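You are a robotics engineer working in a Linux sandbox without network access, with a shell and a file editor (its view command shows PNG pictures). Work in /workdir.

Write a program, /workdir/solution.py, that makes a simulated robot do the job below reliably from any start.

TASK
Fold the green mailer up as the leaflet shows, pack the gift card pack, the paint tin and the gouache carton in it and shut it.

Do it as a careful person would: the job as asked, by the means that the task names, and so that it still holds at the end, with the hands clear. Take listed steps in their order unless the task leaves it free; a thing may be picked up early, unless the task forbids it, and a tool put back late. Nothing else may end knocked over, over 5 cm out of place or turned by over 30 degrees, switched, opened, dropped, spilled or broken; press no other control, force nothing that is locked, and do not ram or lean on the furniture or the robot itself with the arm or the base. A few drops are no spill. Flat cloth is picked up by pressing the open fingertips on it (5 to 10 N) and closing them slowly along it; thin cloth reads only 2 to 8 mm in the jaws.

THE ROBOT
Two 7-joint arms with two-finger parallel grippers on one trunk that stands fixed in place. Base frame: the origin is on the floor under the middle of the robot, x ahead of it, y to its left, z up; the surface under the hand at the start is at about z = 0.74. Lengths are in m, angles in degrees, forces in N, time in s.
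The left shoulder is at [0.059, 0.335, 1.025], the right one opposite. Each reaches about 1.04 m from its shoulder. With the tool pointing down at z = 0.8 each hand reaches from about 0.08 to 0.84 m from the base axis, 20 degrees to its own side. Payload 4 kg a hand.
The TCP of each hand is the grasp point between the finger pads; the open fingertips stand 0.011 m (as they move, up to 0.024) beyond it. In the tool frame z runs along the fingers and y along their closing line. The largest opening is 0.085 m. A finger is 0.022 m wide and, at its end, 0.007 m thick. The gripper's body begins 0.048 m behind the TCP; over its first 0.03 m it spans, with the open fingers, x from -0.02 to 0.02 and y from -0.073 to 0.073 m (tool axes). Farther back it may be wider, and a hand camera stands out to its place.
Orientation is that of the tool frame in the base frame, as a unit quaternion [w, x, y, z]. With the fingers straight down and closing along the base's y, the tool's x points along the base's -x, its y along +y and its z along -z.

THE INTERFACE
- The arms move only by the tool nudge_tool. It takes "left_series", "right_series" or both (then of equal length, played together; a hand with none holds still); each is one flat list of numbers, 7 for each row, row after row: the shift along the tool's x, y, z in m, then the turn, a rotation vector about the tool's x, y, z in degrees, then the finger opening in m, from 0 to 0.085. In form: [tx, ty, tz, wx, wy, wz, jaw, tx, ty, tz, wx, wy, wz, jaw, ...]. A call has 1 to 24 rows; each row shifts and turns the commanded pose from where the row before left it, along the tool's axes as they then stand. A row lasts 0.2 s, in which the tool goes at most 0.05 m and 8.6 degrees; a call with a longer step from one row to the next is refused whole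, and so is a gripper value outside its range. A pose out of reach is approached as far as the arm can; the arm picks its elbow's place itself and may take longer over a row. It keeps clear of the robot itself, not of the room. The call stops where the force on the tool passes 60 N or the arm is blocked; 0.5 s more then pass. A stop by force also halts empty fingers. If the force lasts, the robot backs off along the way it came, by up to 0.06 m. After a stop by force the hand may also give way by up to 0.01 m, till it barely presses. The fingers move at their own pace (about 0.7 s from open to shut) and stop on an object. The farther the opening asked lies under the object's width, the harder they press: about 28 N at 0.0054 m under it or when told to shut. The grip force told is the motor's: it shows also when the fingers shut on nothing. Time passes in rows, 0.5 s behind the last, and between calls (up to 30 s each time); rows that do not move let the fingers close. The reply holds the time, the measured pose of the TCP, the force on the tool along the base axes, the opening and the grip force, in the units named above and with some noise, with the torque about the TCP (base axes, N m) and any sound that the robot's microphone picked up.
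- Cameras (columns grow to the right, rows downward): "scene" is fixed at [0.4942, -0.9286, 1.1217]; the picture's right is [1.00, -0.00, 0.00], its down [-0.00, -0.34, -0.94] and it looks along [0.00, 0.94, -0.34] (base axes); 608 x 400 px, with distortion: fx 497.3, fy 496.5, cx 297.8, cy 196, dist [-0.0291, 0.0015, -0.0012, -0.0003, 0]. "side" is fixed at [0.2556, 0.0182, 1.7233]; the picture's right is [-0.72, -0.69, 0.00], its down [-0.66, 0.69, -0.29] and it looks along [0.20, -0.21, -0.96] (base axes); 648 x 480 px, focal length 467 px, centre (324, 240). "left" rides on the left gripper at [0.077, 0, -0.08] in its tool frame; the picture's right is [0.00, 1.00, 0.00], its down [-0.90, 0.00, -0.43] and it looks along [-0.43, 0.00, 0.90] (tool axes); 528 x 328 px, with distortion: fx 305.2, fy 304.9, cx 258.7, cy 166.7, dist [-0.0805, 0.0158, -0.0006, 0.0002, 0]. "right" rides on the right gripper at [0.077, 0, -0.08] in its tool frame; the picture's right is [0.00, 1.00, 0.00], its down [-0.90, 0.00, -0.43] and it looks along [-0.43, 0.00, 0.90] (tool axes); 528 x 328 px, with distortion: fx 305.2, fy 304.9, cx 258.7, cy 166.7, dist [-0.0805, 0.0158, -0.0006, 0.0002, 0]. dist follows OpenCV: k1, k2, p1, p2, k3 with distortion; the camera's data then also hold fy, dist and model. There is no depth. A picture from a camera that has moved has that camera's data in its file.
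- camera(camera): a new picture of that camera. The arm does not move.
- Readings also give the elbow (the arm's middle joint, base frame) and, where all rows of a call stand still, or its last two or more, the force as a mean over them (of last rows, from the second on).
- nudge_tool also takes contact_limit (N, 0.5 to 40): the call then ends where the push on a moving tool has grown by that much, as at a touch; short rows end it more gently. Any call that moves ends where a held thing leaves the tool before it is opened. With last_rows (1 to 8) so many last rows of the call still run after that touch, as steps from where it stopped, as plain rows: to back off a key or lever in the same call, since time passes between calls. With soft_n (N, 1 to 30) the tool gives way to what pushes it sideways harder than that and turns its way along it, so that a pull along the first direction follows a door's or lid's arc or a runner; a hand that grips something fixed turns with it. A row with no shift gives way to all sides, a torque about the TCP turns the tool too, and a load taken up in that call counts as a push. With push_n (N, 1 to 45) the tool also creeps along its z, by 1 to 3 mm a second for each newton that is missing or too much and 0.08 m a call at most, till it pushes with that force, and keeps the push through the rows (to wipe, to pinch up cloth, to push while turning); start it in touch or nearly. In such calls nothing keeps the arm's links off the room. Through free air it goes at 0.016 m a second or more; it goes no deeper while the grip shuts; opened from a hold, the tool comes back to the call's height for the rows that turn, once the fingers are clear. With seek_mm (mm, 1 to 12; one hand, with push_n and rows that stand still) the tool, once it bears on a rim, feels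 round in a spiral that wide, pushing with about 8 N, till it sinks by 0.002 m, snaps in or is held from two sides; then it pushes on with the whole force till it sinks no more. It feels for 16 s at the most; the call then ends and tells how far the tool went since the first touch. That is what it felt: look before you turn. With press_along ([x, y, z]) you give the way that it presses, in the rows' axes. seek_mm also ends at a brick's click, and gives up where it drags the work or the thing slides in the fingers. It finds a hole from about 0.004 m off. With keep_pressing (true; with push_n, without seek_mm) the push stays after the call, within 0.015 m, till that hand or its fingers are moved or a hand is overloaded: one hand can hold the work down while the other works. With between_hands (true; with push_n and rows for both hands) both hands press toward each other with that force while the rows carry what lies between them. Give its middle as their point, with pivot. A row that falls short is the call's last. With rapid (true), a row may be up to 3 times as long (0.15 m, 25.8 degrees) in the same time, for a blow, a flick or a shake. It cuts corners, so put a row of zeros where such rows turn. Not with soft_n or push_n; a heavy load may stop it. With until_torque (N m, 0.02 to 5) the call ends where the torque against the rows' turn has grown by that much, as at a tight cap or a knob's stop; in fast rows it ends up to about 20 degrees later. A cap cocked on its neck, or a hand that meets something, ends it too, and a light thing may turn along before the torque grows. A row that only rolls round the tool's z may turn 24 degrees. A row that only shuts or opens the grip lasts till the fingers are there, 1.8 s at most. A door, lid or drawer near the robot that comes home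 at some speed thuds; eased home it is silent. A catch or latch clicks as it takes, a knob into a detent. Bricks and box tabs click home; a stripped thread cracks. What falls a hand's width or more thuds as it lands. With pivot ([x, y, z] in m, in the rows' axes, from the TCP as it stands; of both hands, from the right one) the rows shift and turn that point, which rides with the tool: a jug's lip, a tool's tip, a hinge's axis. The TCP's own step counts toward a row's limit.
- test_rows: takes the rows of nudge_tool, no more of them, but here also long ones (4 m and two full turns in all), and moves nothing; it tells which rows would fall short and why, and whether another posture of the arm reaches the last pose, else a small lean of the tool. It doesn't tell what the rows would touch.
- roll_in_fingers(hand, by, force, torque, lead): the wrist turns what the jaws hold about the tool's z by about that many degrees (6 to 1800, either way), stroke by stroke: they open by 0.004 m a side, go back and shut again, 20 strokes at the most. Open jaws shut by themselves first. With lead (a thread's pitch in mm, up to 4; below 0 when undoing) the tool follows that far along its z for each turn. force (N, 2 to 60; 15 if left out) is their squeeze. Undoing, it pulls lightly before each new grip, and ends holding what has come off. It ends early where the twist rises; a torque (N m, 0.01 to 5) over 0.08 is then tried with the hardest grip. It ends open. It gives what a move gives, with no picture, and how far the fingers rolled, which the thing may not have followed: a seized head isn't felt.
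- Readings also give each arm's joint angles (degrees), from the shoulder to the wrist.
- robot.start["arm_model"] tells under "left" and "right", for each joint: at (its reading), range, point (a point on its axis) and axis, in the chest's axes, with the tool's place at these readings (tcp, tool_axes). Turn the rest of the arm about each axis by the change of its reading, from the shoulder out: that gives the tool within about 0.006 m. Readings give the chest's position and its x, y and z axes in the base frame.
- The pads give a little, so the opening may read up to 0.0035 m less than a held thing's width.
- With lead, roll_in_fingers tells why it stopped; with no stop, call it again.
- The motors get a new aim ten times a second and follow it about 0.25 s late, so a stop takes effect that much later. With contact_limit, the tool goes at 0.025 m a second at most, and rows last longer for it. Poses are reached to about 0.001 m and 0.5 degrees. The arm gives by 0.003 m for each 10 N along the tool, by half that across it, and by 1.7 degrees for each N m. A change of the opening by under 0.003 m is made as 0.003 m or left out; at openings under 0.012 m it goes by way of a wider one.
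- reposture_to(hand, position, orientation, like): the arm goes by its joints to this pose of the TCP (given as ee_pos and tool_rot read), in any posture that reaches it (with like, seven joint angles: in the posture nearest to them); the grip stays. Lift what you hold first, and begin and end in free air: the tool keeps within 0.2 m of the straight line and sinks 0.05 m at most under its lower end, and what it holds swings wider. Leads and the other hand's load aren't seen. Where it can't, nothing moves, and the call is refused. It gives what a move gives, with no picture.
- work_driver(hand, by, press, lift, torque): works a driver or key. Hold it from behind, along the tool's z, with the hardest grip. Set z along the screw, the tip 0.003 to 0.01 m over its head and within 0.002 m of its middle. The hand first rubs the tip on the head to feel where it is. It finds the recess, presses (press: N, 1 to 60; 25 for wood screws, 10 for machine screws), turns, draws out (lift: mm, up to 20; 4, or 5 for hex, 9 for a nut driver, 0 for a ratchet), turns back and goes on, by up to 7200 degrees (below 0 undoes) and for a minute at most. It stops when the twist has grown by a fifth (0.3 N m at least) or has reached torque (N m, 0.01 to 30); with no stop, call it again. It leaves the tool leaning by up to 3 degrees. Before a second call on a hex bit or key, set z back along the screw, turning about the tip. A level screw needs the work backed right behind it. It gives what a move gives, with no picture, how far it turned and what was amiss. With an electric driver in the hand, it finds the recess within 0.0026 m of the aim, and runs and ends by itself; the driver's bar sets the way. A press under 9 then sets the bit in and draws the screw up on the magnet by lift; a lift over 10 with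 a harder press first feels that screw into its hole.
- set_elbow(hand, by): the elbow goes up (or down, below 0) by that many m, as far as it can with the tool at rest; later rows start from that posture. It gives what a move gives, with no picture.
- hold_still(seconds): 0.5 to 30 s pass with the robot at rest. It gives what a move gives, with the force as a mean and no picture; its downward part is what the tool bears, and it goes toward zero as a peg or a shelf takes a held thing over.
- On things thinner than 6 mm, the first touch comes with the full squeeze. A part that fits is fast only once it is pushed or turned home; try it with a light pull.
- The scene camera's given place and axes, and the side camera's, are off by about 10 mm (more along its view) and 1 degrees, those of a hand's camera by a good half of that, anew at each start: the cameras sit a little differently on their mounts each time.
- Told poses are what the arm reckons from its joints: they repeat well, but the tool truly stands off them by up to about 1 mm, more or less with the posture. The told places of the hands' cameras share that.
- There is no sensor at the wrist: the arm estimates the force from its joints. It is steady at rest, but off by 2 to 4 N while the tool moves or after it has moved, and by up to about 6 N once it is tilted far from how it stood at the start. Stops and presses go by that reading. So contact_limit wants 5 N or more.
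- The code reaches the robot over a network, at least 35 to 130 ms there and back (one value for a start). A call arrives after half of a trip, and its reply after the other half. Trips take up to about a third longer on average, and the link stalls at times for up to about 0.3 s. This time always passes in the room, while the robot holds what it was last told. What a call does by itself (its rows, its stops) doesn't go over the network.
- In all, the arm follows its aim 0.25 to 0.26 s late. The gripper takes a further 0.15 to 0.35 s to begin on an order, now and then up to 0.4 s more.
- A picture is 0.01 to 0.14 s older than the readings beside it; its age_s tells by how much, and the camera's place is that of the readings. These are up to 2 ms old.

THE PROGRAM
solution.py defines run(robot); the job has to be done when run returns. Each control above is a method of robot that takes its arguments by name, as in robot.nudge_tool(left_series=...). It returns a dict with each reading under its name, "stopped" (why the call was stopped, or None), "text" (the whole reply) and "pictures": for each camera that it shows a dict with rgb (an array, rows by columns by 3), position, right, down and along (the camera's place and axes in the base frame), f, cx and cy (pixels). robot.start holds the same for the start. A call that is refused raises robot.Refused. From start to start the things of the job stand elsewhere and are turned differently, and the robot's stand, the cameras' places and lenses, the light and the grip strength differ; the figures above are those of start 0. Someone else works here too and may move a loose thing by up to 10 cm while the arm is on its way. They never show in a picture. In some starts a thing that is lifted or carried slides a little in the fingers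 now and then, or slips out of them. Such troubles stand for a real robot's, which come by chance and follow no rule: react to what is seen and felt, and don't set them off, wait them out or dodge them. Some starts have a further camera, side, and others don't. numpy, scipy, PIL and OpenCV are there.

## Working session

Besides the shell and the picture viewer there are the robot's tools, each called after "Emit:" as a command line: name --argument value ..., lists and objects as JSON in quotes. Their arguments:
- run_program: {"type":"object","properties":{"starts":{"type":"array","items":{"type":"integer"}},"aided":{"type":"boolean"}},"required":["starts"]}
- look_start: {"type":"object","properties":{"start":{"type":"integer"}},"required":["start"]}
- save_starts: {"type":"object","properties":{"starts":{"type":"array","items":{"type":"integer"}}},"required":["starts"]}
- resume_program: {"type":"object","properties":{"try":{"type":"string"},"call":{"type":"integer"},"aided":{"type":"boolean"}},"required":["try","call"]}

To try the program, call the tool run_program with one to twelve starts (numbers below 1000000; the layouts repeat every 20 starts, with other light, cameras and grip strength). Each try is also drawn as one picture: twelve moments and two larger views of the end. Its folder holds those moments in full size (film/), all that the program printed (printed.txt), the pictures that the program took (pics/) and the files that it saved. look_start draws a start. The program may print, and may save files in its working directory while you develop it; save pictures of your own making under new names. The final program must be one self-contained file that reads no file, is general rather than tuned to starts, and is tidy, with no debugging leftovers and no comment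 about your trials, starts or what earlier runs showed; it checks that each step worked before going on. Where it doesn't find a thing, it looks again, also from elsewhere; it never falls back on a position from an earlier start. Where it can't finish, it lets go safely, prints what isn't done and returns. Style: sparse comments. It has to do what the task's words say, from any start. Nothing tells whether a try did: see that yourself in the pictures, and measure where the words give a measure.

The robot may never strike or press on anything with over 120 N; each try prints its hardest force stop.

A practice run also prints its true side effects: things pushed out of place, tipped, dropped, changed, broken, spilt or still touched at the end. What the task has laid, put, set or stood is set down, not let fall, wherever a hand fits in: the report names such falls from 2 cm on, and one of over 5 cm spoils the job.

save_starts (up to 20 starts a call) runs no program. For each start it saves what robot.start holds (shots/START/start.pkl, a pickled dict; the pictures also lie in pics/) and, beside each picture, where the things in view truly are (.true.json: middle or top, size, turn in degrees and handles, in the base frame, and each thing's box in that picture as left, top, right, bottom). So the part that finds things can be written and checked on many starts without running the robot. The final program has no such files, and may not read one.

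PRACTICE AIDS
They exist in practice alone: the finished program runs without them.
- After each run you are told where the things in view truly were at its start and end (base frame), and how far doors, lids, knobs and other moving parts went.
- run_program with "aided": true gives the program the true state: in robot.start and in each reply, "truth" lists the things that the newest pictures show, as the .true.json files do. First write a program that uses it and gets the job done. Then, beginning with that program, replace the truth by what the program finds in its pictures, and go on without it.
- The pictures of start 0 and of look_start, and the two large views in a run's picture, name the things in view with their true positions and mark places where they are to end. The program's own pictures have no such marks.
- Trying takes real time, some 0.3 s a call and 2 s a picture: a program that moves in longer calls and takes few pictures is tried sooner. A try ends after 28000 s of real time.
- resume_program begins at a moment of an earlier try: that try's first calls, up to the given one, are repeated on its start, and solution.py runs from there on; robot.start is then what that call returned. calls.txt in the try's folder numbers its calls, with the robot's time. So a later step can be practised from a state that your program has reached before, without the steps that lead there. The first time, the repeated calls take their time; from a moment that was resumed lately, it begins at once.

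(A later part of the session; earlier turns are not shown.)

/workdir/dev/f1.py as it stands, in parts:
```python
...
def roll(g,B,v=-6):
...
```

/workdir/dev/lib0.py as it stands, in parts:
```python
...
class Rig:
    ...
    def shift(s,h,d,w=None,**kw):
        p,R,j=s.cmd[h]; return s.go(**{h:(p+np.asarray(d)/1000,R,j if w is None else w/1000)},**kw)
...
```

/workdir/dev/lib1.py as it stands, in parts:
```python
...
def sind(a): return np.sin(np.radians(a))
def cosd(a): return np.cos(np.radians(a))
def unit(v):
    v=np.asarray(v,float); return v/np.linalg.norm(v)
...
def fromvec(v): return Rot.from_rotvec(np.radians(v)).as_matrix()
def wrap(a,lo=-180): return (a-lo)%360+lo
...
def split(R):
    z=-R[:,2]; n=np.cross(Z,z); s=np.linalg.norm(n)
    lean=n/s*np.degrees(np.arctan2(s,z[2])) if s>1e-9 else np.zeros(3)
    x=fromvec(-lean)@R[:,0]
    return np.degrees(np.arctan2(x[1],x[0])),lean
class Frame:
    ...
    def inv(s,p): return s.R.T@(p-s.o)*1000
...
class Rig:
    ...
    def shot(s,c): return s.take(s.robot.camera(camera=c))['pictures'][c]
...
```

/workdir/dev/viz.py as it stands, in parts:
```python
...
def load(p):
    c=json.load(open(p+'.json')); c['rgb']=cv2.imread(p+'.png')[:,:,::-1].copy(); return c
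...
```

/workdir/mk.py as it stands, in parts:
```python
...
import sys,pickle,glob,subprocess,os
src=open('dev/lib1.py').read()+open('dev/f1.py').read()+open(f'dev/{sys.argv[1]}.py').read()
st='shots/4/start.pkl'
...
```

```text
truly, at the end (base frame, m): green mailer middle [0.487, -0.17, 0.741], turned -63.0 degrees; gift card pack middle [0.464, 0.161, 0.752], turned -83.0 degrees; green mailer inside top [0.491, -0.168, 0.743], turned -63.0 degrees; paint tin middle [0.375, 0.147, 0.752], turned -78.0 degrees; gouache carton middle [0.546, 0.174, 0.753], turned -79.0 degrees; green mailer left wall top middle [0.417, -0.032, 0.741], turned to 0.0 degrees (shut 90.0, open 0.0); green mailer left outer wall middle [0.433, -0.063, 0.741], turned to -0.0 degrees (shut 90.0, open 0.0); goods tray middle [0.459, 0.16, 0.745], turned -81.0 degrees; green mailer left inner wall middle [0.402, -0.001, 0.741], turned to 0.0 degrees (shut 90.0, open 0.0); green mailer left front ear middle [0.363, -0.111, 0.741], turned to -0.0 degrees (shut 90.0, open 0.0); green mailer left back ear middle [0.513, -0.035, 0.741], turned to 0.0 degrees (shut 90.0, open 0.0); green mailer front wall middle [0.411, -0.208, 0.741], turned to 0.0 degrees (shut 90.0, open 0.0); green mailer back wall middle [0.564, -0.131, 0.741], turned to -0.0 degrees (shut 90.0, open 0.0); green mailer left lid wing middle [0.593, -0.004, 0.741], turned to 0.0 degrees (shut 90.0, open 0.0); green mailer lid middle [0.638, -0.094, 0.741], turned to -0.0 degrees (shut 90.0, open 0.0); green mailer right outer wall middle [0.541, -0.277, 0.741], turned to -0.0 degrees (shut 90.0, open 0.0)
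truly, parts that move: green mailer right front ear turns from 90 (shut) to 0 (open) degrees: -0 at the start, -0 to -0 on the way, -0 at the end; green mailer left lid wing turns from 90 (shut) to 0 (open) degrees: 0 at the start, 0 to 0 on the way, 0 at the end; green mailer right outer wall turns from 90 (shut) to 0 (open) degrees: -0 at the start, -0 to -0 on the way, -0 at the end; green mailer front wall turns from 90 (shut) to 0 (open) degrees: 0 at the start, 0 to 0 on the way, 0 at the end; green mailer left back ear turns from 90 (shut) to 0 (open) degrees: 0 at the start, 0 to 0 on the way, 0 at the end; green mailer right wall top turns from 90 (shut) to 0 (open) degrees: 0 at the start, 0 to 0 on the way, 0 at the end; green mailer left inner wall turns from 90 (shut) to 0 (open) degrees: 0 at the start, 0 to 0 on the way, 0 at the end; green mailer right inner wall turns from 90 (shut) to 0 (open) degrees: 0 at the start, 0 to 0 on the way, 0 at the end
   q [-14.2, 17.0, -40.5, 84.4, 10.9, 82.6, 153.6] [-39.0, 30.2, -80.4, 85.6, 29.9, 88.9, 139.4]
[2] t=2 posture | l [450 220 329] F=[1 1 -3] w=85.0 | r [450 -260 329] F=[-1 0 -2] w=85.0 [0.487, -0.17, 0.741] -63 0 
   q [16.5, 21.7, -44.5, 76.1, 15.0, 88.1, 120.5] [-59.8, 21.2, -97.5, 95.2, 20.8, 88.2, 140.9]
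   q [22.7, 22.0, -23.8, 71.3, 8.7, 88.9, 45.0] [-33.3, 9.4, -39.2, 88.5, 5.8, 84.4, -96.0]
   q [26.2, 9.5, 7.9, 86.1, -1.1, 84.5, -108.6] [2.2, 37.6, -75.6, 69.2, 36.3, 98.2, 22.1]

start 18: the program ran to its end; ended at 20 s after 12 calls; force stops 0; side effects: none; picture: runs/045_start18/film.png
truly, at the start (base frame, m): green mailer middle [0.416, -0.098, 0.741], turned -71.0 degrees; gift card pack middle [0.486, 0.291, 0.752], turned -78.0 degrees; green mailer inside top [0.42, -0.096, 0.743], turned -71.0 degrees; paint tin middle [0.398, 0.269, 0.752], turned -73.0 degrees; gouache carton middle [0.566, 0.311, 0.753], turned -74.0 degrees; goods tray middle [0.481, 0.29, 0.745], turned -76.0 degrees; green mailer back wall middle [0.497, -0.07, 0.741], turned to -0.0 degrees (shut 90.0, open 0.0); green mailer left back ear middle [0.46, 0.032, 0.741], turned to 0.0 degrees (shut 90.0, open 0.0); green mailer left outer wall middle [0.377, 0.016, 0.741], turned to -0.0 degrees (shut 90.0, open 0.0); green mailer lid middle [0.576, -0.042, 0.741], turned to -0.0 degrees (shut 90.0, open 0.0); green mailer right back ear middle [0.531, -0.173, 0.741], turned to 0.0 degrees (shut 90.0, open 0.0); green mailer front wall middle [0.335, -0.126, 0.741], turned to 0.0 degrees (shut 90.0, open 0.0); green mailer right outer wall middle [0.455, -0.211, 0.741], turned to -0.0 degrees (shut 90.0, open 0.0); green mailer left wall top middle [0.365, 0.049, 0.741], turned to 0.0 degrees (shut 90.0, open 0.0); green mailer left lid wing middle [0.543, 0.052, 0.741], turned to 0.0 degrees (shut 90.0, open 0.0); green mailer left front ear middle [0.301, -0.022, 0.741], turned to -0.0 degrees (shut 90.0, open 0.0)
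truly, at the end (base frame, m): green mailer middle [0.416, -0.098, 0.741], turned -71.0 degrees; gift card pack middle [0.486, 0.291, 0.752], turned -78.0 degrees; green mailer inside top [0.42, -0.096, 0.743], turned -71.0 degrees; paint tin middle [0.398, 0.269, 0.752], turned -73.0 degrees; gouache carton middle [0.566, 0.311, 0.753], turned -74.0 degrees; green mailer left outer wall middle [0.377, 0.016, 0.741], turned to -0.0 degrees (shut 90.0, open 0.0); green mailer left back ear middle [0.46, 0.032, 0.741], turned to 0.0 degrees (shut 90.0, open 0.0); green mailer back wall middle [0.497, -0.07, 0.741], turned to -0.0 degrees (shut 90.0, open 0.0); goods tray middle [0.481, 0.29, 0.745], turned -76.0 degrees; green mailer left wall top middle [0.365, 0.049, 0.741], turned to 0.0 degrees (shut 90.0, open 0.0); green mailer left front ear middle [0.301, -0.022, 0.741], turned to -0.0 degrees (shut 90.0, open 0.0); green mailer front wall middle [0.335, -0.126, 0.741], turned to 0.0 degrees (shut 90.0, open 0.0); green mailer left inner wall middle [0.354, 0.081, 0.741], turned to 0.0 degrees (shut 90.0, open 0.0); green mailer left lid wing middle [0.543, 0.052, 0.741], turned to 0.0 degrees (shut 90.0, open 0.0); green mailer lid middle [0.576, -0.042, 0.741], turned to -0.0 degrees (shut 90.0, open 0.0); green mailer right back ear middle [0.531, -0.173, 0.741], turned to 0.0 degrees (shut 90.0, open 0.0)
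truly, parts that move: green mailer back wall turns from 90 (shut) to 0 (open) degrees: -0 at the start, -0 to -0 on the way, -0 at the end; green mailer left back ear turns from 90 (shut) to 0 (open) degrees: 0 at the start, 0 to 0 on the way, 0 at the end; green mailer left outer wall turns from 90 (shut) to 0 (open) degrees: -0 at the start, -0 to -0 on the way, -0 at the end; green mailer lid turns from 90 (shut) to 0 (open) degrees: -0 at the start, -0 to -0 on the way, -0 at the end; green mailer right back ear turns from 90 (shut) to 0 (open) degrees: 0 at the start, 0 to 0 on the way, 0 at the end; green mailer front wall turns from 90 (shut) to 0 (open) degrees: 0 at the start, 0 to 0 on the way, 0 at the end; green mailer right outer wall turns from 90 (shut) to 0 (open) degrees: -0 at the start, -0 to -0 on the way, -0 at the end; green mailer left wall top turns from 90 (shut) to 0 (open) degrees: 0 at the start, 0 to 0 on the way, 0 at the end
   q [-14.1, 17.0, -40.5, 84.4, 11.0, 82.6, 153.4] [-39.0, 30.2, -80.4, 85.4, 29.9, 89.1, 139.8]
[2] t=5 posture | l [450 220 329] F=[0 -1 -1] w=85.0 | r [450 -261 329] F=[-1 -1 0] w=85.0 [0.416, -0.098, 0.741] -71 0 
   q [16.7, 21.6, -44.6, 76.2, 15.1, 88.2, 120.2] [-60.5, 20.8, -97.9, 95.6, 20.6, 87.5, 140.8]
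   q [22.2, 21.7, -23.9, 71.4, 8.4, 88.7, 45.0] [-31.0, 8.9, -36.2, 88.8, 5.0, 84.1, -95.6]
   q [25.7, 9.3, 7.5, 86.3, -1.2, 84.3, -108.5] [2.3, 37.8, -75.7, 68.9, 36.5, 98.3, 21.7]

start 19: the program ran to its end; ended at 21 s after 12 calls; force stops 0; side effects: none; picture: runs/045_start19/film.png
truly, at the start (base frame, m): green mailer middle [0.437, -0.144, 0.741], turned -130.0 degrees; gift card pack middle [0.486, 0.19, 0.752], turned -78.0 degrees; green mailer inside top [0.441, -0.147, 0.743], turned -130.0 degrees; paint tin middle [0.399, 0.169, 0.752], turned -73.0 degrees; gouache carton middle [0.567, 0.209, 0.753], turned -74.0 degrees; green mailer back wall middle [0.503, -0.199, 0.741], turned to -0.0 degrees (shut 90.0, open 0.0); green mailer lid middle [0.568, -0.253, 0.741], turned to -0.0 degrees (shut 90.0, open 0.0); green mailer right back ear middle [0.432, -0.282, 0.741], turned to 0.0 degrees (shut 90.0, open 0.0); green mailer right lid wing middle [0.504, -0.33, 0.741], turned to 0.0 degrees (shut 90.0, open 0.0); green mailer left back ear middle [0.572, -0.115, 0.741], turned to 0.0 degrees (shut 90.0, open 0.0); green mailer right outer wall middle [0.361, -0.237, 0.741], turned to -0.0 degrees (shut 90.0, open 0.0); green mailer left lid wing middle [0.632, -0.176, 0.741], turned to 0.0 degrees (shut 90.0, open 0.0); green mailer tuck flap middle [0.629, -0.304, 0.741], turned to -0.0 degrees (shut 90.0, open 0.0); green mailer right wall top middle [0.338, -0.263, 0.741], turned to 0.0 degrees (shut 90.0, open 0.0); green mailer left outer wall middle [0.514, -0.052, 0.741], turned to -0.0 degrees (shut 90.0, open 0.0); green mailer front wall middle [0.372, -0.09, 0.741], turned to 0.0 degrees (shut 90.0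, open 0.0)
truly, at the end (base frame, m): green mailer middle [0.437, -0.144, 0.741], turned -130.0 degrees; gift card pack middle [0.486, 0.19, 0.752], turned -78.0 degrees; green mailer inside top [0.441, -0.147, 0.743], turned -130.0 degrees; paint tin middle [0.399, 0.169, 0.752], turned -73.0 degrees; gouache carton middle [0.567, 0.209, 0.753], turned -74.0 degrees; green mailer left front ear middle [0.443, -0.007, 0.741], turned to -0.0 degrees (shut 90.0, open 0.0); goods tray middle [0.481, 0.189, 0.745], turned -76.0 degrees; green mailer front wall middle [0.372, -0.09, 0.741], turned to 0.0 degrees (shut 90.0, open 0.0); green mailer left outer wall middle [0.514, -0.052, 0.741], turned to -0.0 degrees (shut 90.0, open 0.0); green mailer left wall top middle [0.537, -0.026, 0.741], turned to 0.0 degrees (shut 90.0, open 0.0); green mailer left inner wall middle [0.559, 0.001, 0.741], turned to 0.0 degrees (shut 90.0, open 0.0); green mailer left back ear middle [0.572, -0.115, 0.741], turned to 0.0 degrees (shut 90.0, open 0.0); green mailer right front ear middle [0.303, -0.174, 0.741], turned to -0.0 degrees (shut 90.0, open 0.0); green mailer back wall middle [0.503, -0.199, 0.741], turned to -0.0 degrees (shut 90.0, open 0.0); green mailer right outer wall middle [0.361, -0.237, 0.741], turned to -0.0 degrees (shut 90.0, open 0.0); green mailer right wall top middle [0.338, -0.263, 0.741], turned to 0.0 degrees (shut 90.0, open 0.0)
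truly, parts that move: green mailer back wall turns from 90 (shut) to 0 (open) degrees: -0 at the start, -0 to -0 on the way, -0 at the end; green mailer lid turns from 90 (shut) to 0 (open) degrees: -0 at the start, -0 to -0 on the way, -0 at the end; green mailer right back ear turns from 90 (shut) to 0 (open) degrees: 0 at the start, 0 to 0 on the way, 0 at the end; green mailer right lid wing turns from 90 (shut) to 0 (open) degrees: 0 at the start, 0 to 0 on the way, 0 at the end; green mailer left back ear turns from 90 (shut) to 0 (open) degrees: 0 at the start, 0 to 0 on the way, 0 at the end; green mailer right outer wall turns from 90 (shut) to 0 (open) degrees: -0 at the start, -0 to -0 on the way, -0 at the end; green mailer left lid wing turns from 90 (shut) to 0 (open) degrees: 0 at the start, 0 to 0 on the way, 0 at the end; green mailer tuck flap turns from 90 (shut) to 0 (open) degrees: -0 at the start, -0 to -0 on the way, -0 at the end
   q [-13.9, 17.0, -40.3, 84.3, 11.0, 82.7, 153.4] [-39.2, 30.1, -80.4, 85.6, 29.7, 88.9, 139.7]
[2] t=3 posture | l [450 220 329] F=[0 0 0] w=85.0 | r [449 -260 329] F=[0 -1 -1] w=85.0 [0.437, -0.144, 0.741] -130 0 
   q [16.5, 21.6, -44.5, 76.2, 14.9, 88.1, 120.6] [-60.3, 21.1, -97.7, 95.4, 20.6, 87.8, 141.2]
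   q [22.5, 21.6, -23.8, 71.7, 8.4, 88.5, 44.7] [-30.8, 9.4, -36.4, 88.2, 5.4, 84.6, -95.6]
   q [25.9, 9.4, 7.7, 86.2, -1.3, 84.5, -108.5] [2.2, 37.7, -75.9, 69.3, 36.6, 98.2, 21.4]
```

```bash
cd /workdir; ls runs/044_start0 runs/044_start0/pics; python3 - <<'E'
import cv2,glob,numpy as np
fs=sorted(glob.glob('runs/044_start0/pics/*.png'))
fs=[f for f in fs if '000_' not in f]
print(fs)
ims=[cv2.imread(f) for f in fs if 'left' in f or 'right' in f]
cv2.imwrite('v/a.png',np.vstack([np.hstack(ims[i:i+2]) for i in range(0,6,2)]))
E
```

```text
runs/044_start0:
calls.txt
film
film.png
log.pkl
pics
printed.txt
solution.py

runs/044_start0/pics:
000_left.json
000_left.png
000_right.json
000_right.png
000_scene.json
000_scene.png
000_side.json
000_side.png
004_left.json
004_left.png
005_right.json
005_right.png
010_left.json
010_left.png
011_right.json
011_right.png
014_left.json
014_left.png
015_right.json
015_right.png
['runs/044_start0/pics/004_left.png', 'runs/044_start0/pics/005_right.png', 'runs/044_start0/pics/010_left.png', 'runs/044_start0/pics/011_right.png', 'runs/044_start0/pics/014_left.png', 'runs/044_start0/pics/015_right.png']
```

View /workdir/v/a.png

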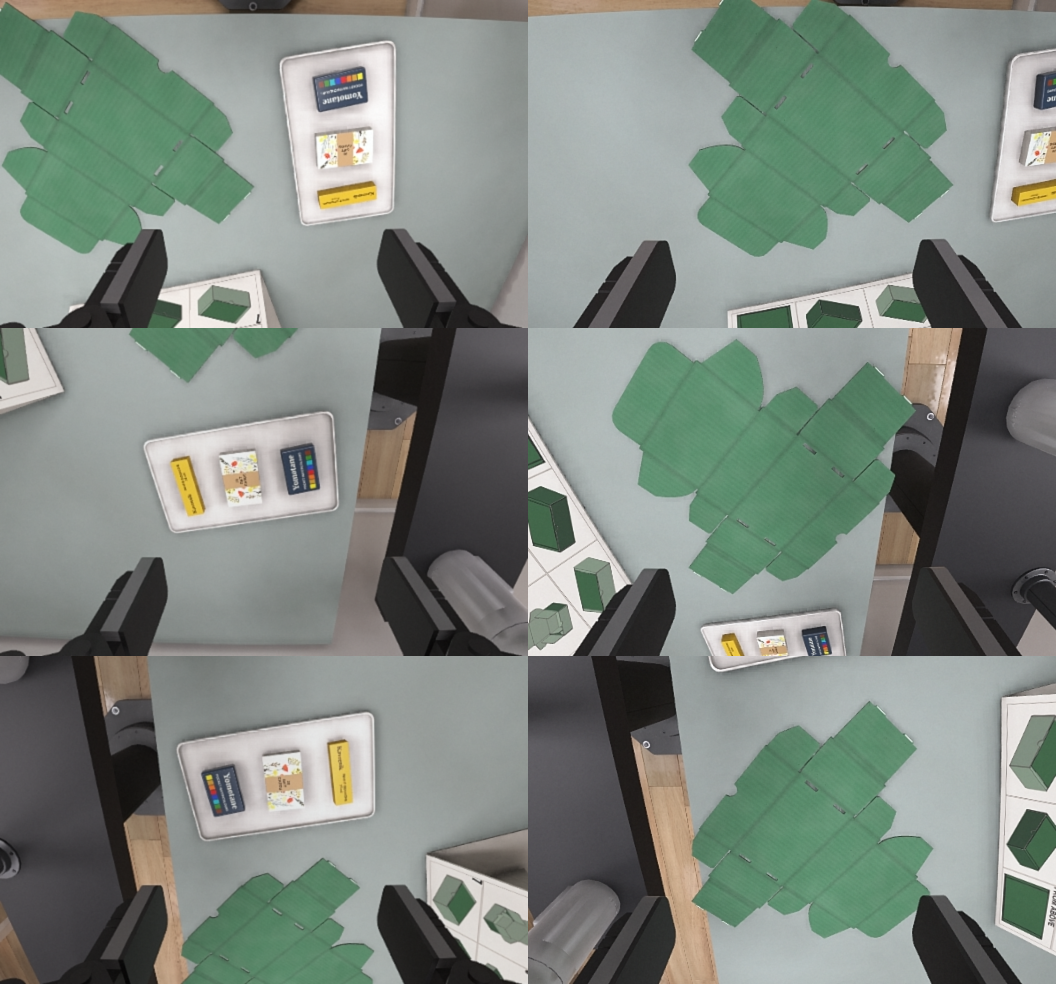

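```bash
cd /workdir; cat runs/044_start0/pics/004_left.json; echo; cat runs/044_start0/calls.txt | cut -c1-100; python3 - <<'E'
import pickle
s=pickle.load(open('shots/4/start.pkl','rb'))
print(s.keys()); print({k:(v if k!='rgb' else v.shape) for k,v in s['pictures']['left'].items()})
import glob
print([ (i,'side' in pickle.load(open(f'shots/{i}/start.pkl','rb'))['pictures']) for i in range(20)])
E
```

```text
{"position": [0.2848, 0.021, 1.179], "right": [0.0015, 1.0, -0.0012], "down": [0.9031, -0.0009, 0.4293], "along": [0.4293, -0.0018, -0.9031], "f": 305.2, "cx": 258.7, "cy": 166.7, "fy": 304.9, "dist": [-0.0805, 0.0158, -0.0006, 0.0002, 0], "model": "radial", "age_s": 0.046}
1 1.2 s reposture_to
2 2.2 s reposture_to
3 4.8 s nudge_tool
4 5.0 s camera
5 5.1 s camera
6 11.3 s nudge_tool
7 13.9 s nudge_tool
8 14.0 s camera
9 14.1 s camera
10 19.5 s nudge_tool
11 19.6 s camera
12 19.7 s camera
dict_keys(['stopped', 'text', 'time', 'left_ee_pos', 'left_tool_rot', 'left_contact_force', 'left_ft_torque', 'left_grip_width', 'left_grip_force', 'left_joint angles', 'left_elbow', 'right_ee_pos', 'right_tool_rot', 'right_contact_force', 'right_ft_torque', 'right_grip_width', 'right_grip_force', 'right_joint angles', 'right_elbow', 'chest position', 'chest axes', 'pictures', 'arm_model'])
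{'position': array([0.4054, 0.2494, 1.1206]), 'right': array([-1.1e-03,  1.0e+00,  9.0e-04]), 'down': array([9.025e-01, 6.000e-04, 4.306e-01]), 'along': array([ 0.4306,  0.0013, -0.9025]), 'f': 305.2, 'cx': 258.7, 'cy': 166.7, 'fy': 304.9, 'dist': array([-0.0805,  0.0158, -0.0006,  0.0002,  0.    ]), 'model': 'radial', 'age_s': 0.029, 'rgb': (328, 528, 3)}
[(0, True), (1, True), (2, True), (3, True), (4, True), (5, True), (6, True), (7, True), (8, True), (9, True), (10, True), (11, True), (12, True), (13, True), (14, True), (15, True), (16, True), (17, True), (18, True), (19, True)]
```

```bash
cd /workdir; cat > dev/vis.py <<'E'
import cv2
from scipy.ndimage import map_coordinates
THICK=2.7
def mirrored(half): return [*half,*[(-u,v) for u,v in half[::-1]]]
def arc(u,v,r,a0,a1,n=5): return [(u+r*cosd(a),v+r*sind(a)) for a in np.linspace(a0,a1,n)]
EAR=[(85,56.5),(135,56.5),(135,98),(112,113),(85,115)]
WING=[(3,0),(8,15),(16,27),(30,41),(47,54),(79,54),(98,0)]
SIDEWALL=[(85,55.5),(151.3,55.5),(151.3,51.5),(220,51.5)]
OUTLINE=mirrored([*arc(0,-117,11,90,0),(85,-117),*[(u,-v) for u,v in EAR[::-1]],*[(u,-v) for u,v in SIDEWALL],*SIDEWALL[::-1],*EAR,(85,117),(77,117),
                  *[(77+d,117+s) for s,d in WING],(77,221.5),(72,221.5),*arc(50,257,22,0,90)])
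BLANK=[np.array([(u,v,THICK) for u,v in OUTLINE])]
class Shot:
    """A hand camera's picture; `mount` is the correction of that camera's place (mm) and axes (degrees)."""
    def __init__(s,pic,mount):
        s.pic=pic; s.mount=mount
        s.rgb=pic['rgb'].astype(np.float32)
        soft=cv2.GaussianBlur(s.rgb,(0,0),0.7); r,g,b=np.moveaxis(soft,2,0)
        s.excess=g-(r+b)/2
        s.green=(g-np.maximum(r,b))/(g+12)
        s.size=np.array(s.rgb.shape[1::-1])
    def place(s,mount=None):
        m=s.mount if mount is None else mount
        R=np.array([s.pic['right'],s.pic['down'],s.pic['along']],float)
        return np.array(s.pic['position'])+R.T@m[:3]/1000,fromvec(m[3:])@R
    def pixel(s,P,mount=None):
        o,R=s.place(mount); c=s.pic; d=(P-o)@R.T; z=np.maximum(d[...,2],1e-3)
        x,y=d[...,0]/z,d[...,1]/z; r2=np.minimum(x*x+y*y,2); k1,k2,p1,p2,k3=c.get('dist',[0]*5)
        k=1+r2*(k1+r2*(k2+r2*k3))
        return np.stack([c['f']*(x*k+2*p1*x*y+p2*(r2+2*x*x))+c['cx'],c.get('fy',c['f'])*(y*k+p1*(r2+2*y*y)+2*p2*x*y)+c['cy']],-1)
    def inside(s,q,margin=1): return ((q>=margin)&(q<=s.size-1-margin)).all(-1)
def sample(image,q): return map_coordinates(image,[q[...,1],q[...,0]],order=1,mode='nearest')
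def world(B,pts): return B.o+pts@B.R.T/1000
def rim(shot,B,model,spacing=5):
    """Points on the model's outline as this picture sees it, with the outward normals in the picture."""
    cover=np.zeros(shot.rgb.shape[:2],np.uint8); pts=[]; ways=[]
    for poly in model:
        P=[]
        for a,b in zip(poly,np.roll(poly,-1,0)):
            n=int(np.linalg.norm(b-a)/spacing)
            P+=[a+(b-a)*t for t in np.linspace(0,1,n+1,endpoint=False)]
            pts+=[a+(b-a)*t for t in np.linspace(0,1,n+1)[1:-1]]; ways+=[unit(b-a)]*max(n-1,0) if n else []
        q=np.clip(shot.pixel(world(B,np.array(P))),-2000,2000)
        cv2.fillPoly(cover,[np.round(q*8).astype(np.int32)],1,shift=3)
    pts=np.array(pts); q=shot.pixel(world(B,pts)); t=shot.pixel(world(B,pts+ways))-q
    n=t[:,::-1]*[1,-1]/(np.linalg.norm(t,axis=1)[:,None]+1e-9)
    ahead,behind=[np.array([sample(cover,q+n*k*d) for d in (2.2,4)])>0 for k in (1,-1)]
    n*=np.where(ahead[0],-1,1)[:,None]
    ok=shot.inside(q,5)&((ahead.all(0)&~behind.any(0))|(behind.all(0)&~ahead.any(0)))
    return pts[ok],q[ok],n[ok]
def edges(shot,B,model,reach):
    """Where the green ends near each outline point: model points, picture points and normals."""
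    pts,q,n=rim(shot,B,model); t=np.arange(-reach-3,reach+3.01,0.5)
    line=q[:,None]+n[:,None]*t[:,None]; g=sample(shot.green,line)
    drop=g[:,:-12]-g[:,12:]; slope=(g[:,4:-8]-g[:,8:-4])*(drop>0.1)*(g[:,:-12]>GREEN)*(g[:,12:]<GREEN)
    i=np.argmax(slope*(1-0.3*np.abs(t[6:-6])/reach),1); k=np.arange(len(q))
    win=sample(shot.excess,line)[k[:,None],i[:,None]+np.arange(13)]
    hi,lo=win[:,:2].mean(1),win[:,-2:].mean(1)
    share=np.clip((win-lo[:,None])/np.maximum(hi-lo,1)[:,None],0,1)
    at=t[i]-0.25+share.sum(1)*0.5
    ok=(slope[k,i]>0.03)&shot.inside(q+n*at[:,None],4)
    return pts[ok],(q+n*at[:,None])[ok],n[ok],len(q)
GREEN=0.17
def fit(shots,B,model,mounts=(),reaches=(12,6,3,3)):
    """Refines the frame B, and the given camera mounts with it, till the model's outline lies on the edges seen."""
    swell=0
    for reach in reaches:
        seen=[(s,*edges(s,B,model,reach)) for s in shots]
        def gaps(x):
            F=Frame(B.o[0]+x[0]/1000,B.o[1]+x[1]/1000,B.yaw+x[2]); out=[]
            for s,pts,q,n,_ in seen:
                m=next((m+x[4+6*i:10+6*i] for i,m in enumerate(mounts) if m is s.mount),s.mount)
                out.append(((s.pixel(world(F,pts),m)-q)*n).sum(1)+x[3])
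            return np.concatenate(out)
        prior=np.r_[1e-3,1e-3,1e-3,3,np.tile([.5,.5,.5,4,4,4],len(mounts))]; zero=np.r_[0,0,0,0,np.ravel(mounts)]
        x=np.zeros(len(prior)); r0=gaps(x)
        if len(r0)<20: return B,0
        J=np.array([(gaps(d*0.01)-r0)/0.01 for d in np.eye(len(x))]).T
        for _ in range(8):
            w=1/(1+((r0+J@x)/(reach/5))**2)
            x=-np.linalg.solve(J.T@(J*w[:,None])+np.diag(prior**2)/10,J.T@(w*r0)+prior**2*zero/10)
        r=gaps(x); B=Frame(B.o[0]+x[0]/1000,B.o[1]+x[1]/1000,B.yaw+x[2])
        for i,m in enumerate(mounts): m+=x[4+6*i:10+6*i]
    fit.last=(seen,r,x)
    return B,(np.abs(r)<1.2).sum()/max(sum(t[-1] for t in seen),1)
def search(shots,B,model,span,turn,step=10):
    """The frame within span (mm) and turn (degrees) of B at which the model covers the green best."""
    grid=np.arange(-span,span+1,step)/1000; shift=np.stack(np.meshgrid(grid,grid,0),-1).reshape(-1,1,3)
    yaws=B.yaw+np.arange(-turn,turn+1,4); score=np.zeros((len(yaws),len(shift)))
    for s in shots:
        mask=cv2.GaussianBlur((s.green>GREEN).astype(np.float32),(0,0),2)
        inner,outer=bands(model)
        for k,yaw in enumerate(yaws):
            F=Frame(*B.o[:2],yaw)
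            for pts,sign in ((inner,1),(outer,-1)):
                q=s.pixel(world(F,pts)+shift); ok=s.inside(q); q=(q*ok[...,None]).astype(int)
                score[k]+=sign*((mask[q[...,1],q[...,0]]-0.4)*ok).sum(1)
    k,i=np.unravel_index(score.argmax(),score.shape)
    return Frame(*(B.o+shift[i,0])[:2],wrap(yaws[k]))
def bands(model):
    poly=model[0]; c=poly[:,:2].astype(np.float32)
    P=np.array([(u,v,poly[0,2]) for u in range(-252,253,24) for v in range(-150,320,24)])
    d=np.array([cv2.pointPolygonTest(c,(float(u),float(v)),True) for u,v,_ in P])
    return P[(d>3)&(d<45)],P[(d<-3)&(d>-30)]
E
cat > dev/data.py <<'E'
import json,glob,cv2,numpy as np
exec(open('dev/lib1.py').read()); exec(open('dev/vis.py').read())
def loadpic(p):
    c=json.load(open(p[:-4]+'.json')); c['rgb']=cv2.imread(p)[:,:,::-1].copy(); return c
def survey(i):
    d=glob.glob(f'runs/04[45]_start{i}')[0]
    return [(p.split('_')[-1][:-4],loadpic(p)) for p in sorted(glob.glob(d+'/pics/*.png')) if p.endswith(('left.png','right.png'))]
def truth(i):
    T={}
    for p in glob.glob(f'shots/{i}/pics/*.true.json'):
        for t in json.load(open(p))['things']: T[t['name'].replace('green mailer ','')]=t
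    return T
PARTS={'green mailer':(0,0),'back wall':(0,85.5),'front wall':(0,-85.5),'lid':(0,169.25),'tuck flap':(0,250.25)}
for nm,sg in (('left',-1),('right',1)):
    PARTS.update({nm+' outer wall':(sg*119.65,0),nm+' wall top':(sg*154.65,0),nm+' inner wall':(sg*189,0)})
def truepose(i):
    T=truth(i); a=np.array([PARTS[k] for k in T if k in PARTS]); b=np.array([T[k]['centre'][:2] for k in T if k in PARTS])*1000
    A=a[:,0]+1j*a[:,1]; Bz=b[:,0]+1j*b[:,1]; r=((Bz-Bz.mean())*np.conj(A-A.mean())).sum(); r/=abs(r); o=Bz.mean()-r*A.mean()
    return Frame(o.real/1000,o.imag/1000,np.degrees(np.angle(r))),np.abs(Bz-o-r*A).max()
E
cat > dev/t1.py <<'E'
exec(open('dev/data.py').read())
for i in range(20):
    M={'left':np.zeros(6),'right':np.zeros(6)}
    S=[Shot(p,M[h]) for h,p in survey(i)[2:]]
    t0=time.time(); B=search(S[:2],Frame(0.45,-0.15,0),BLANK,200,180,14); t1=time.time()
    F,q=fit(S,B,BLANK,list(M.values()),(14,10,6,3,3)); T,e=truepose(i)
    print(i,np.round(T.inv(B.o)[:2]),round(wrap(B.yaw-T.yaw)),'|',np.round(T.inv(F.o)[:2],1),round(wrap(F.yaw-T.yaw),2),'q %.2f rms %.2f swell %.2f e %.1f'%(q,np.median(np.abs(fit.last[1])),fit.last[2][3],e),np.round(M['left'],1),np.round(M['right'],1),'%.1f %.1f'%(t1-t0,time.time()-t1))
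E
python3 dev/t1.py
```

```text
0 [-6. -8.] -2 | [ 0.3 -0.9] -0.07 q 0.94 rms 0.21 swell -0.24 e 0.8 [-5.1  0.7 -4.9 -0.6 -0.   0. ] [-1.5 -0.9 11.   0.1  0.3 -0.4] 3.3 0.2
1 [ -92. -236.] 141 | [ -91.6 -236.4] 141.4 q 0.00 rms 0.21 swell -0.24 e 0.7 [0. 0. 0. 0. 0. 0.] [0. 0. 0. 0. 0. 0.] 3.3 0.0
2 [181. -83.] -111 | [180.6 -82.7] -110.7 q 0.00 rms 0.21 swell -0.24 e 0.4 [0. 0. 0. 0. 0. 0.] [0. 0. 0. 0. 0. 0.] 2.4 0.0
3 [-8. -8.] 2 | [ 0.1 -0.7] 0.0 q 0.90 rms 0.22 swell -0.21 e 0.9 [-6.8  7.7 -6.4 -0.2 -0.2 -0.3] [-4.4  2.4  9.7 -0.1  0.2  0.7] 2.4 0.2
4 [ 3. -7.] 2 | [-0.8 -0.3] -0.04 q 0.86 rms 0.24 swell -0.50 e 0.7 [  1.4   4.1 -10.7  -0.1   0.1   0. ] [-1.   1.7  2.7  0.1 -0.4 -0.1] 2.5 0.2
5 [292. -98.] -82 | [292.3 -98.3] -82.48 q 0.00 rms 0.24 swell -0.50 e 0.6 [0. 0. 0. 0. 0. 0.] [0. 0. 0. 0. 0. 0.] 2.5 0.0
6 [-7. -4.] -2 | [0.2 0.8] 0.16 q 0.87 rms 0.18 swell -0.09 e 0.6 [-4.9  1.  -2.2 -0.4 -0.4  0.7] [-11.6  -2.3  -6.7   0.7  -0.4   0.6] 2.6 0.2
7 [  95. -114.] -125 | [  95.2 -114.4] -125.34 q 0.00 rms 0.18 swell -0.09 e 0.7 [0. 0. 0. 0. 0. 0.] [0. 0. 0. 0. 0. 0.] 2.2 0.0
8 [ 5. -5.] 1 | [ 1.  -0.3] -0.62 q 0.50 rms 0.21 swell -0.11 e 0.9 [-2.9  3.   0.9  0.4  0.4 -0.2] [ 6.9 -1.   3.7  0.3  0.3 -0.7] 2.3 0.2
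9 [-5.  2.] -2 | [-0.2  1.1] 0.2 q 0.68 rms 0.28 swell -0.42 e 0.5 [ 2.8  2.1 12.6  0.5  0.5 -0. ] [ 0.6  2.6 -0.4 -0.2 -0.7 -0. ] 3.2 0.2
10 [ 251. -134.] -148 | [ 251.4 -133.9] -148.09 q 0.00 rms 0.28 swell -0.42 e 0.7 [0. 0. 0. 0. 0. 0.] [0. 0. 0. 0. 0. 0.] 3.1 0.0
11 [-4. -1.] 1 | [-0.1 -2. ] 0.05 q 0.43 rms 0.19 swell -0.09 e 0.8 [ 1.8 -0.5  5.9  0.1  0.3 -0.5] [-3.1  3.9  6.4 -0.1 -0.1 -0.3] 2.4 0.2
12 [-93. -84.] 167 | [-93.2 -83.8] 167.39 q 0.00 rms 0.19 swell -0.09 e 0.8 [0. 0. 0. 0. 0. 0.] [0. 0. 0. 0. 0. 0.] 2.3 0.0
13 [227.  58.] -110 | [227.1  58.5] -109.55 q 0.00 rms 0.19 swell -0.09 e 0.9 [0. 0. 0. 0. 0. 0.] [0. 0. 0. 0. 0. 0.] 2.4 0.0
14 [11.  1.] 0 | [ 0.3 -0.4] 0.25 q 0.89 rms 0.18 swell -0.12 e 0.5 [-4.5  5.9  0.2 -0.2 -0.5 -0.3] [ 1.  -1.  11.4  0.  -0.5  0.9] 2.4 0.2
15 [ 130. -335.] 156 | [ 129.6 -334.7] 155.9 q 0.00 rms 0.18 swell -0.12 e 0.6 [0. 0. 0. 0. 0. 0.] [0. 0. 0. 0. 0. 0.] 2.5 0.0
16 [-1.  8.] -1 | [-0.3  0. ] 0.13 q 0.88 rms 0.20 swell -0.25 e 0.5 [-1.   2.3  4.7 -0.4  0.1 -0.1] [-3.6  0.6  5.7 -0.5  0.6 -0.5] 2.5 0.2
17 [  42. -286.] -153 | [  41.5 -286.4] -152.76 q 0.00 rms 0.20 swell -0.25 e 0.5 [0. 0. 0. 0. 0. 0.] [0. 0. 0. 0. 0. 0.] 2.5 0.0
18 [1. 2.] -1 | [ 0.5 -0.7] 0.14 q 0.90 rms 0.25 swell -0.32 e 0.6 [-0.1  0.9 -8.3 -0.2 -0.4 -0.4] [-2.4  2.9 12.  -0.4 -0.2 -0.2] 2.4 0.2
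19 [11.  2.] 2 | [0.3 0.9] 0.12 q 0.20 rms 0.34 swell -0.77 e 0.8 [0. 0. 0. 0. 0. 0.] [ 3.2 -1.1 14.1 -0.  -0.3  0.4] 2.4 0.2
```

```bash
cd /workdir; cat > dev/t2.py <<'E'
exec(open('dev/data.py').read())
ims=[]
for i in range(20):
    S=[Shot(p,np.zeros(6)) for h,p in survey(i)[2:4]]; T,e=truepose(i); o=f'{i:2d}'
    for s in S:
        ims.append(cv2.resize(s.pic['rgb'],(264,164),interpolation=cv2.INTER_AREA))
        inn,out=bands(BLANK); c=[]
        for P in (inn,out):
            q=s.pixel(world(T,P)); q=q[s.inside(q)].astype(int); c.append(np.median(s.rgb[q[:,1],q[:,0]],0))
        f=lambda c:np.log(c[1]/c[0])+np.log(c[1]/c[2])
        o+=f' | {c[0].astype(int)} {c[1].astype(int)} {f(c[0]):.2f} {f(c[1]):.2f}'
    print(o)
ims+=[ims[0]*0]*2
cv2.imwrite('v/a.png',np.vstack([np.hstack(ims[i:i+6]) for i in range(0,42,6)])[:,:,::-1])
E
python3 dev/t2.py
```

```text
 0 | [ 94 141 109] [173 181 178] 0.66 0.07 | [ 91 136 107] [167 175 175] 0.64 0.05
 1 | [ 91 139 116] [165 175 181] 0.60 0.03 | [ 79 124 105] [143 156 164] 0.62 0.04
 2 | [ 79 129 109] [151 168 180] 0.66 0.04 | [ 86 133 110] [161 172 179] 0.63 0.03
 3 | [ 95 134 108] [172 172 171] 0.57 0.01 | [102 148 118] [186 188 190] 0.59 0.00
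 4 | [101 149 120] [180 189 189] 0.61 0.05 | [ 98 145 113] [174 179 177] 0.63 0.05
 5 | [ 88 131 109] [162 165 173] 0.58 -0.03 | [100 154 130] [182 195 206] 0.60 0.01
 6 | [ 87 130 104] [160 167 167] 0.62 0.04 | [105 146 111] [190 186 178] 0.60 0.02
 7 | [ 94 141 118] [175 184 192] 0.58 0.01 | [ 95 154 132] [180 204 219] 0.64 0.05
 8 | [ 80 126 106] [145 159 168] 0.63 0.04 | [ 93 130 102] [169 165 163] 0.59 -0.01
 9 | [ 89 140 115] [164 181 186] 0.65 0.07 | [102 152 122] [187 196 197] 0.62 0.05
10 | [ 90 138 121] [164 175 190] 0.57 -0.02 | [101 158 137] [183 200 215] 0.59 0.01
11 | [101 134 101] [183 170 162] 0.57 -0.03 | [ 85 130 108] [154 165 172] 0.61 0.03
12 | [ 87 135 113] [164 178 186] 0.62 0.04 | [103 157 131] [190 205 212] 0.60 0.04
13 | [ 87 132 108] [163 170 176] 0.62 0.01 | [ 90 132 112] [169 173 184] 0.54 -0.04
14 | [103 148 118] [185 183 183] 0.59 -0.01 | [ 93 138 110] [169 175 175] 0.62 0.03
15 | [ 77 120 104] [141 152 164] 0.59 -0.00 | [ 98 150 128] [176 189 201] 0.58 0.01
16 | [103 149 117] [184 187 184] 0.61 0.03 | [112 159 126] [200 201 199] 0.58 0.01
17 | [ 98 155 135] [172 190 203] 0.60 0.03 | [ 91 141 122] [163 179 189] 0.59 0.04
18 | [106 160 125] [195 205 203] 0.66 0.06 | [108 163 129] [199 212 212] 0.65 0.06
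19 | [104 159 136] [190 206 218] 0.59 0.02 | [ 97 144 118] [178 185 189] 0.59 0.02
```

View /workdir/v/a.png

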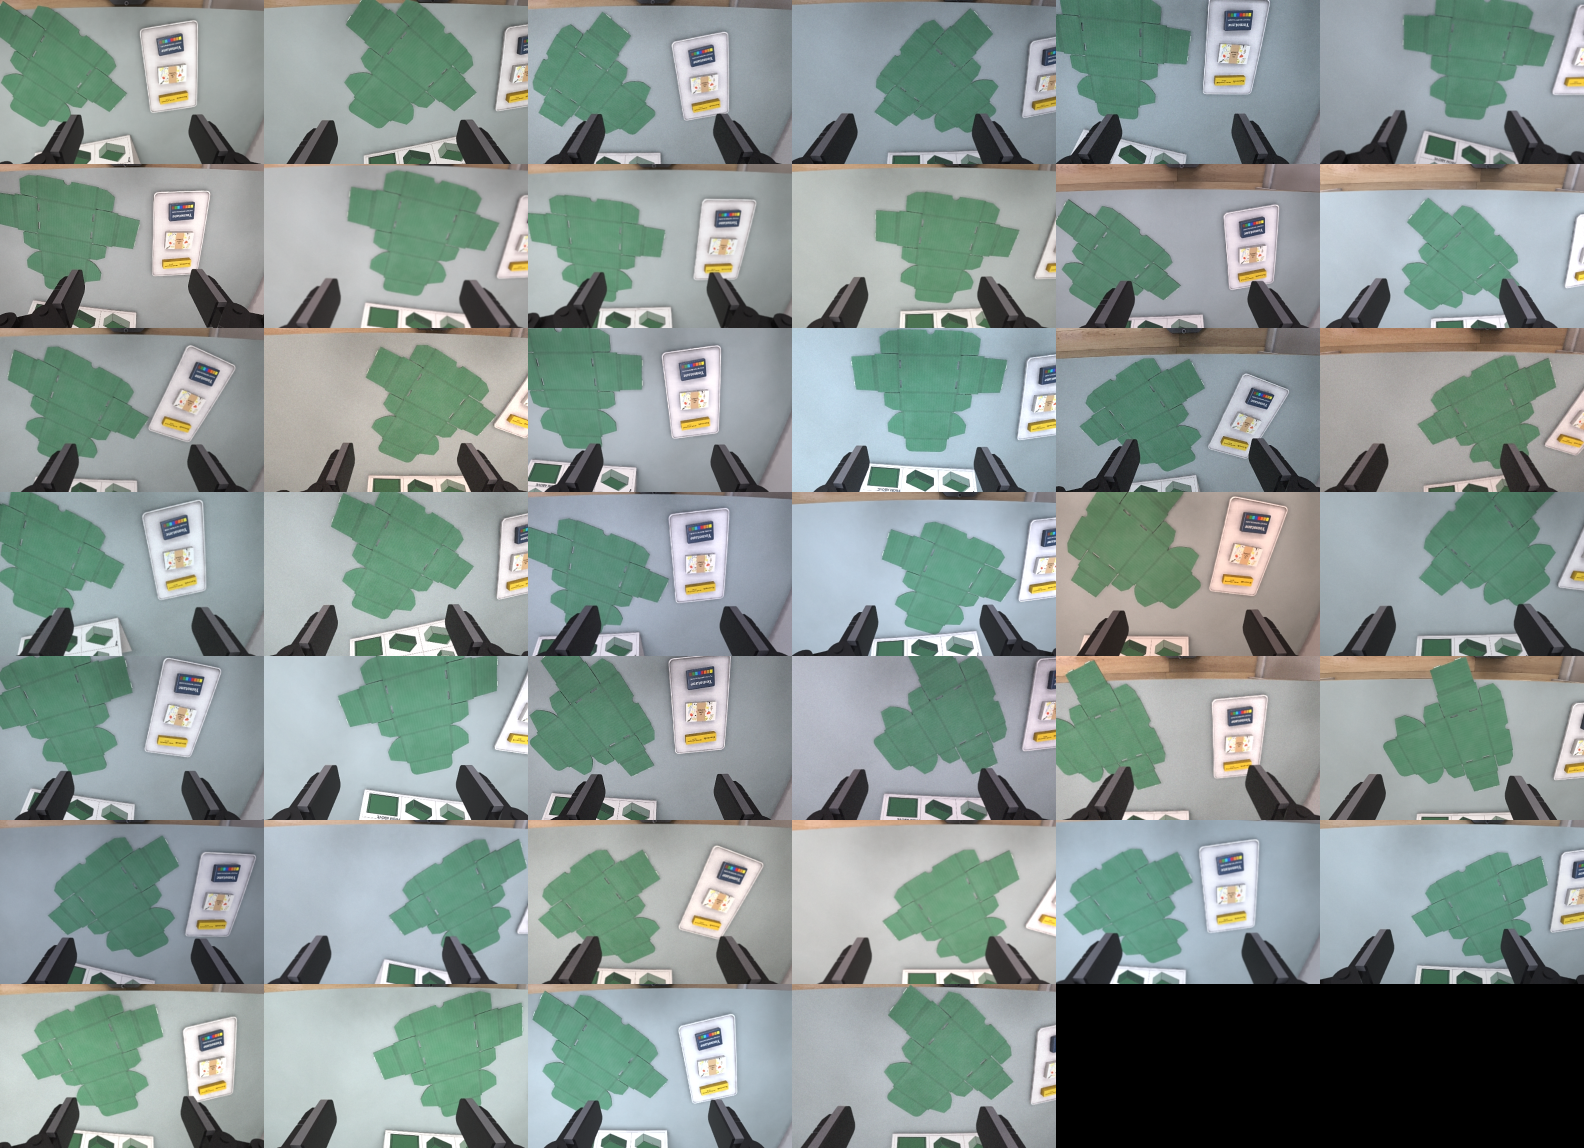

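```bash
cd /workdir; python3 - <<'E'
s=open('dev/vis.py').read()
s=s.replace("s.green=(g-np.maximum(r,b))/(g+12)","s.green=np.log((g+6)**2/((r+6)*(b+6)))*(g>r)")
s=s.replace("GREEN=0.17","GREEN=0.3").replace("(drop>0.1)","(drop>0.25)").replace("slope[k,i]>0.03","slope[k,i]>0.08")
open('dev/vis.py','w').write(s)
E
python3 dev/t1.py
```

```text
0 [-6. -8.] -2 | [ 0.3 -0.8] -0.06 q 0.95 rms 0.23 swell -0.26 e 0.8 [-5.   0.7 -4.9 -0.6 -0.   0. ] [-1.6 -0.9 11.   0.1  0.3 -0.4] 2.8 0.2
1 [ 2. -4.] 1 | [0.1 0.3] 0.31 q 0.87 rms 0.19 swell -0.01 e 0.7 [-2.   1.3 -2.5 -0.3 -0.4  0.2] [ 3.9  2.   5.9  0.3 -0.6  0.4] 3.0 0.2
2 [-0.  7.] 1 | [1.9 1.9] 0.27 q 0.87 rms 0.32 swell 0.17 e 0.4 [ 3.   2.8 -3.2  0.2 -0.7  0. ] [ -5.    2.1 -18.4  -0.    0.6   0.2] 3.2 0.2
3 [-8. -8.] -2 | [ 0.2 -0.6] 0.03 q 0.91 rms 0.22 swell -0.21 e 0.9 [-6.7  7.6 -6.4 -0.1 -0.2 -0.3] [-4.5  2.2  9.6 -0.1  0.2  0.8] 3.1 0.2
4 [ 3. -7.] 2 | [-0.8 -0.3] -0.05 q 0.89 rms 0.24 swell -0.54 e 0.7 [  1.4   4.3 -10.7  -0.2   0.1  -0. ] [-0.9  1.7  2.6  0.1 -0.4 -0.1] 3.1 0.2
5 [ 8. -2.] 2 | [-0.4  0.2] 0.04 q 0.85 rms 0.25 swell -0.53 e 0.6 [-5.3 -0.5  7.8 -0.1  0.   0.5] [ 4.5  0.6  2.7 -0.   0.1  0.3] 3.3 0.2
6 [-7. -4.] -2 | [0.2 0.8] 0.15 q 0.90 rms 0.20 swell -0.08 e 0.6 [-4.9  0.9 -2.1 -0.3 -0.4  0.7] [-11.6  -2.3  -6.9   0.7  -0.4   0.6] 3.0 0.2
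7 [-4. 10.] -1 | [-0.6  0.3] -0.13 q 0.93 rms 0.21 swell -0.14 e 0.7 [-2.6  2.4 -4.  -0.3 -0.8  0.5] [ 0.5 -3.3 -4.9 -0.4  0.3  0.6] 3.1 0.2
8 [-8.  1.] 1 | [ 0.1 -0.3] -0.1 q 0.88 rms 0.21 swell 0.07 e 0.9 [-4.8  5.4 -3.2 -0.8  0.9 -0.7] [ 5.  -1.2  2.4  0.3  0.  -0.2] 3.3 0.2
9 [-5.  2.] -2 | [-0.2  1.1] 0.21 q 0.93 rms 0.23 swell -0.47 e 0.5 [-1.8  1.7 11.2  0.5 -0.1 -0.1] [ 0.7  2.2 -0.2 -0.2 -0.7 -0. ] 3.3 0.2
10 [-14.   1.] 0 | [0.2 1. ] 0.13 q 0.89 rms 0.23 swell -0.13 e 0.7 [-3.4  4.8  7.9 -0.4 -0.2  0.4] [-5.8  0.5 -8.8 -0.3  0.1 -0.1] 2.9 0.2
11 [-4. -1.] 1 | [ 0.6 -1.4] 0.16 q 0.95 rms 0.24 swell -0.15 e 0.8 [ 1.1 -0.5  6.3  0.1  0.2 -0.3] [-3.9  3.6  9.4 -0.2 -0.1 -0.6] 2.8 0.2
12 [-1. -7.] -1 | [ 0.2 -0.2] -0.04 q 0.94 rms 0.22 swell -0.24 e 0.8 [ 0.7  1.4 -2.7 -0.1 -0.3 -0.2] [-2.7  5.5  8.   0.   0.1  0. ] 2.8 0.2
13 [-14.   2.] -2 | [0.4 0.2] 0.01 q 0.95 rms 0.23 swell -0.11 e 0.9 [-1.6 -1.8 -0.5 -0.2  0.2 -0.2] [-0.1  1.2  0.8 -0.   0.2 -0.4] 2.8 0.2
14 [-2.  6.] 0 | [ 0.3 -0.4] 0.24 q 0.89 rms 0.19 swell -0.14 e 0.5 [-4.5  5.7  0.2 -0.2 -0.5 -0.3] [ 1.  -0.9 11.4  0.  -0.5  0.9] 2.6 0.2
15 [4. 4.] 0 | [1.  1.9] 0.06 q 0.90 rms 0.20 swell -0.02 e 0.6 [-1.2 -1.3  5.   0.   0.9  0.2] [ 3.9 -0.6  1.6  0.2 -0.5  0.5] 2.7 0.2
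16 [-1.  8.] -1 | [-0.4  0. ] 0.12 q 0.89 rms 0.22 swell -0.32 e 0.5 [-0.9  2.4  4.7 -0.4  0.1 -0.1] [-3.6  0.4  5.6 -0.4  0.6 -0.5] 2.7 0.2
17 [ -8. -11.] -1 | [-0.1  0.2] 0.11 q 0.90 rms 0.20 swell -0.42 e 0.5 [ 1.8  4.6 10.   0.4 -0.5  0.1] [ 1.4  4.3 -0.8  0.1 -0.1 -0. ] 2.7 0.2
18 [1. 2.] -1 | [ 0.5 -0.7] 0.14 q 0.91 rms 0.27 swell -0.36 e 0.6 [-0.1  0.9 -8.4 -0.2 -0.4 -0.4] [-2.4  2.9 12.  -0.4 -0.2 -0.2] 2.5 0.2
19 [-9.  4.] -2 | [0.1 1.3] 0.07 q 0.92 rms 0.24 swell -0.31 e 0.8 [ 2.9 -1.2 -2.8  0.4  0.3 -0.5] [ 3.4 -1.8 13.8  0.1 -0.3  0.3] 2.7 0.2
```

```bash
cd /workdir; cat > dev/t3.py <<'E'
exec(open('dev/data.py').read())
rec=[]
for i in range(20):
    M={'left':np.zeros(6),'right':np.zeros(6)}
    S=[Shot(p,M[h]) for h,p in survey(i)[2:]]
    T,e=truepose(i); F,q=fit(S,T,BLANK,list(M.values()),(14,10,6,3,3))
    seen,r,x=fit.last; k=0
    for s,pts,qq,n,_ in seen:
        rr=r[k:k+len(pts)]; k+=len(pts)
        if not len(pts): continue
        P=world(F,pts); o,R=s.place(); 
        J=np.stack([s.pixel(P+F.R[:,a]/1000)-s.pixel(P) for a in range(3)],-1)  # px per mm
        g=(J*n[:,:,None]).sum(1); sc=np.linalg.norm(g[:,:2],axis=1)
        rec.append(np.c_[pts[:,:2],-rr/sc,g[:,2]/sc,rr*0+i,g[:,:2]/sc[:,None],qq,rr,n])
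rec=np.vstack(rec); np.save('v/rec.npy',rec)
ok=np.abs(rec[:,2])<3
print('slope of view:'); 
for a in np.arange(-1.2,1.2,.2):
    m=ok&(rec[:,3]>a)&(rec[:,3]<a+.2)
    if m.sum()>20: print(round(a+.1,1),m.sum(),round(np.median(rec[m,2]),2))
img=np.full((1000,1100,3),255,np.uint8)
keys=np.round(np.c_[np.abs(rec[:,0]),rec[:,1]],0); U=np.unique(keys,axis=0)
for j,u in enumerate(U):
    m=ok&(keys==u).all(1)
    if m.sum()<10: continue
    d=np.median(rec[m,2]); p=(int(40+u[0]*3.8),int(2.3*(300-u[1])))
    cv2.putText(img,'%.1f'%d,p,0,0.33,(0,0,255) if d>0.4 else (255,0,0) if d<-0.4 else (0,0,0),1)
cv2.imwrite('v/a.png',img)
E
python3 dev/t3.py
```

```text
slope of view:
-1.1 25 0.77
-0.9 125 0.1
-0.7 457 0.1
-0.5 1059 0.13
-0.3 2415 0.09
-0.1 3484 -0.02
0.1 3351 -0.01
0.3 3384 -0.01
0.5 3138 0.02
0.7 2850 0.07
0.9 2033 0.06
1.1 919 0.08
```

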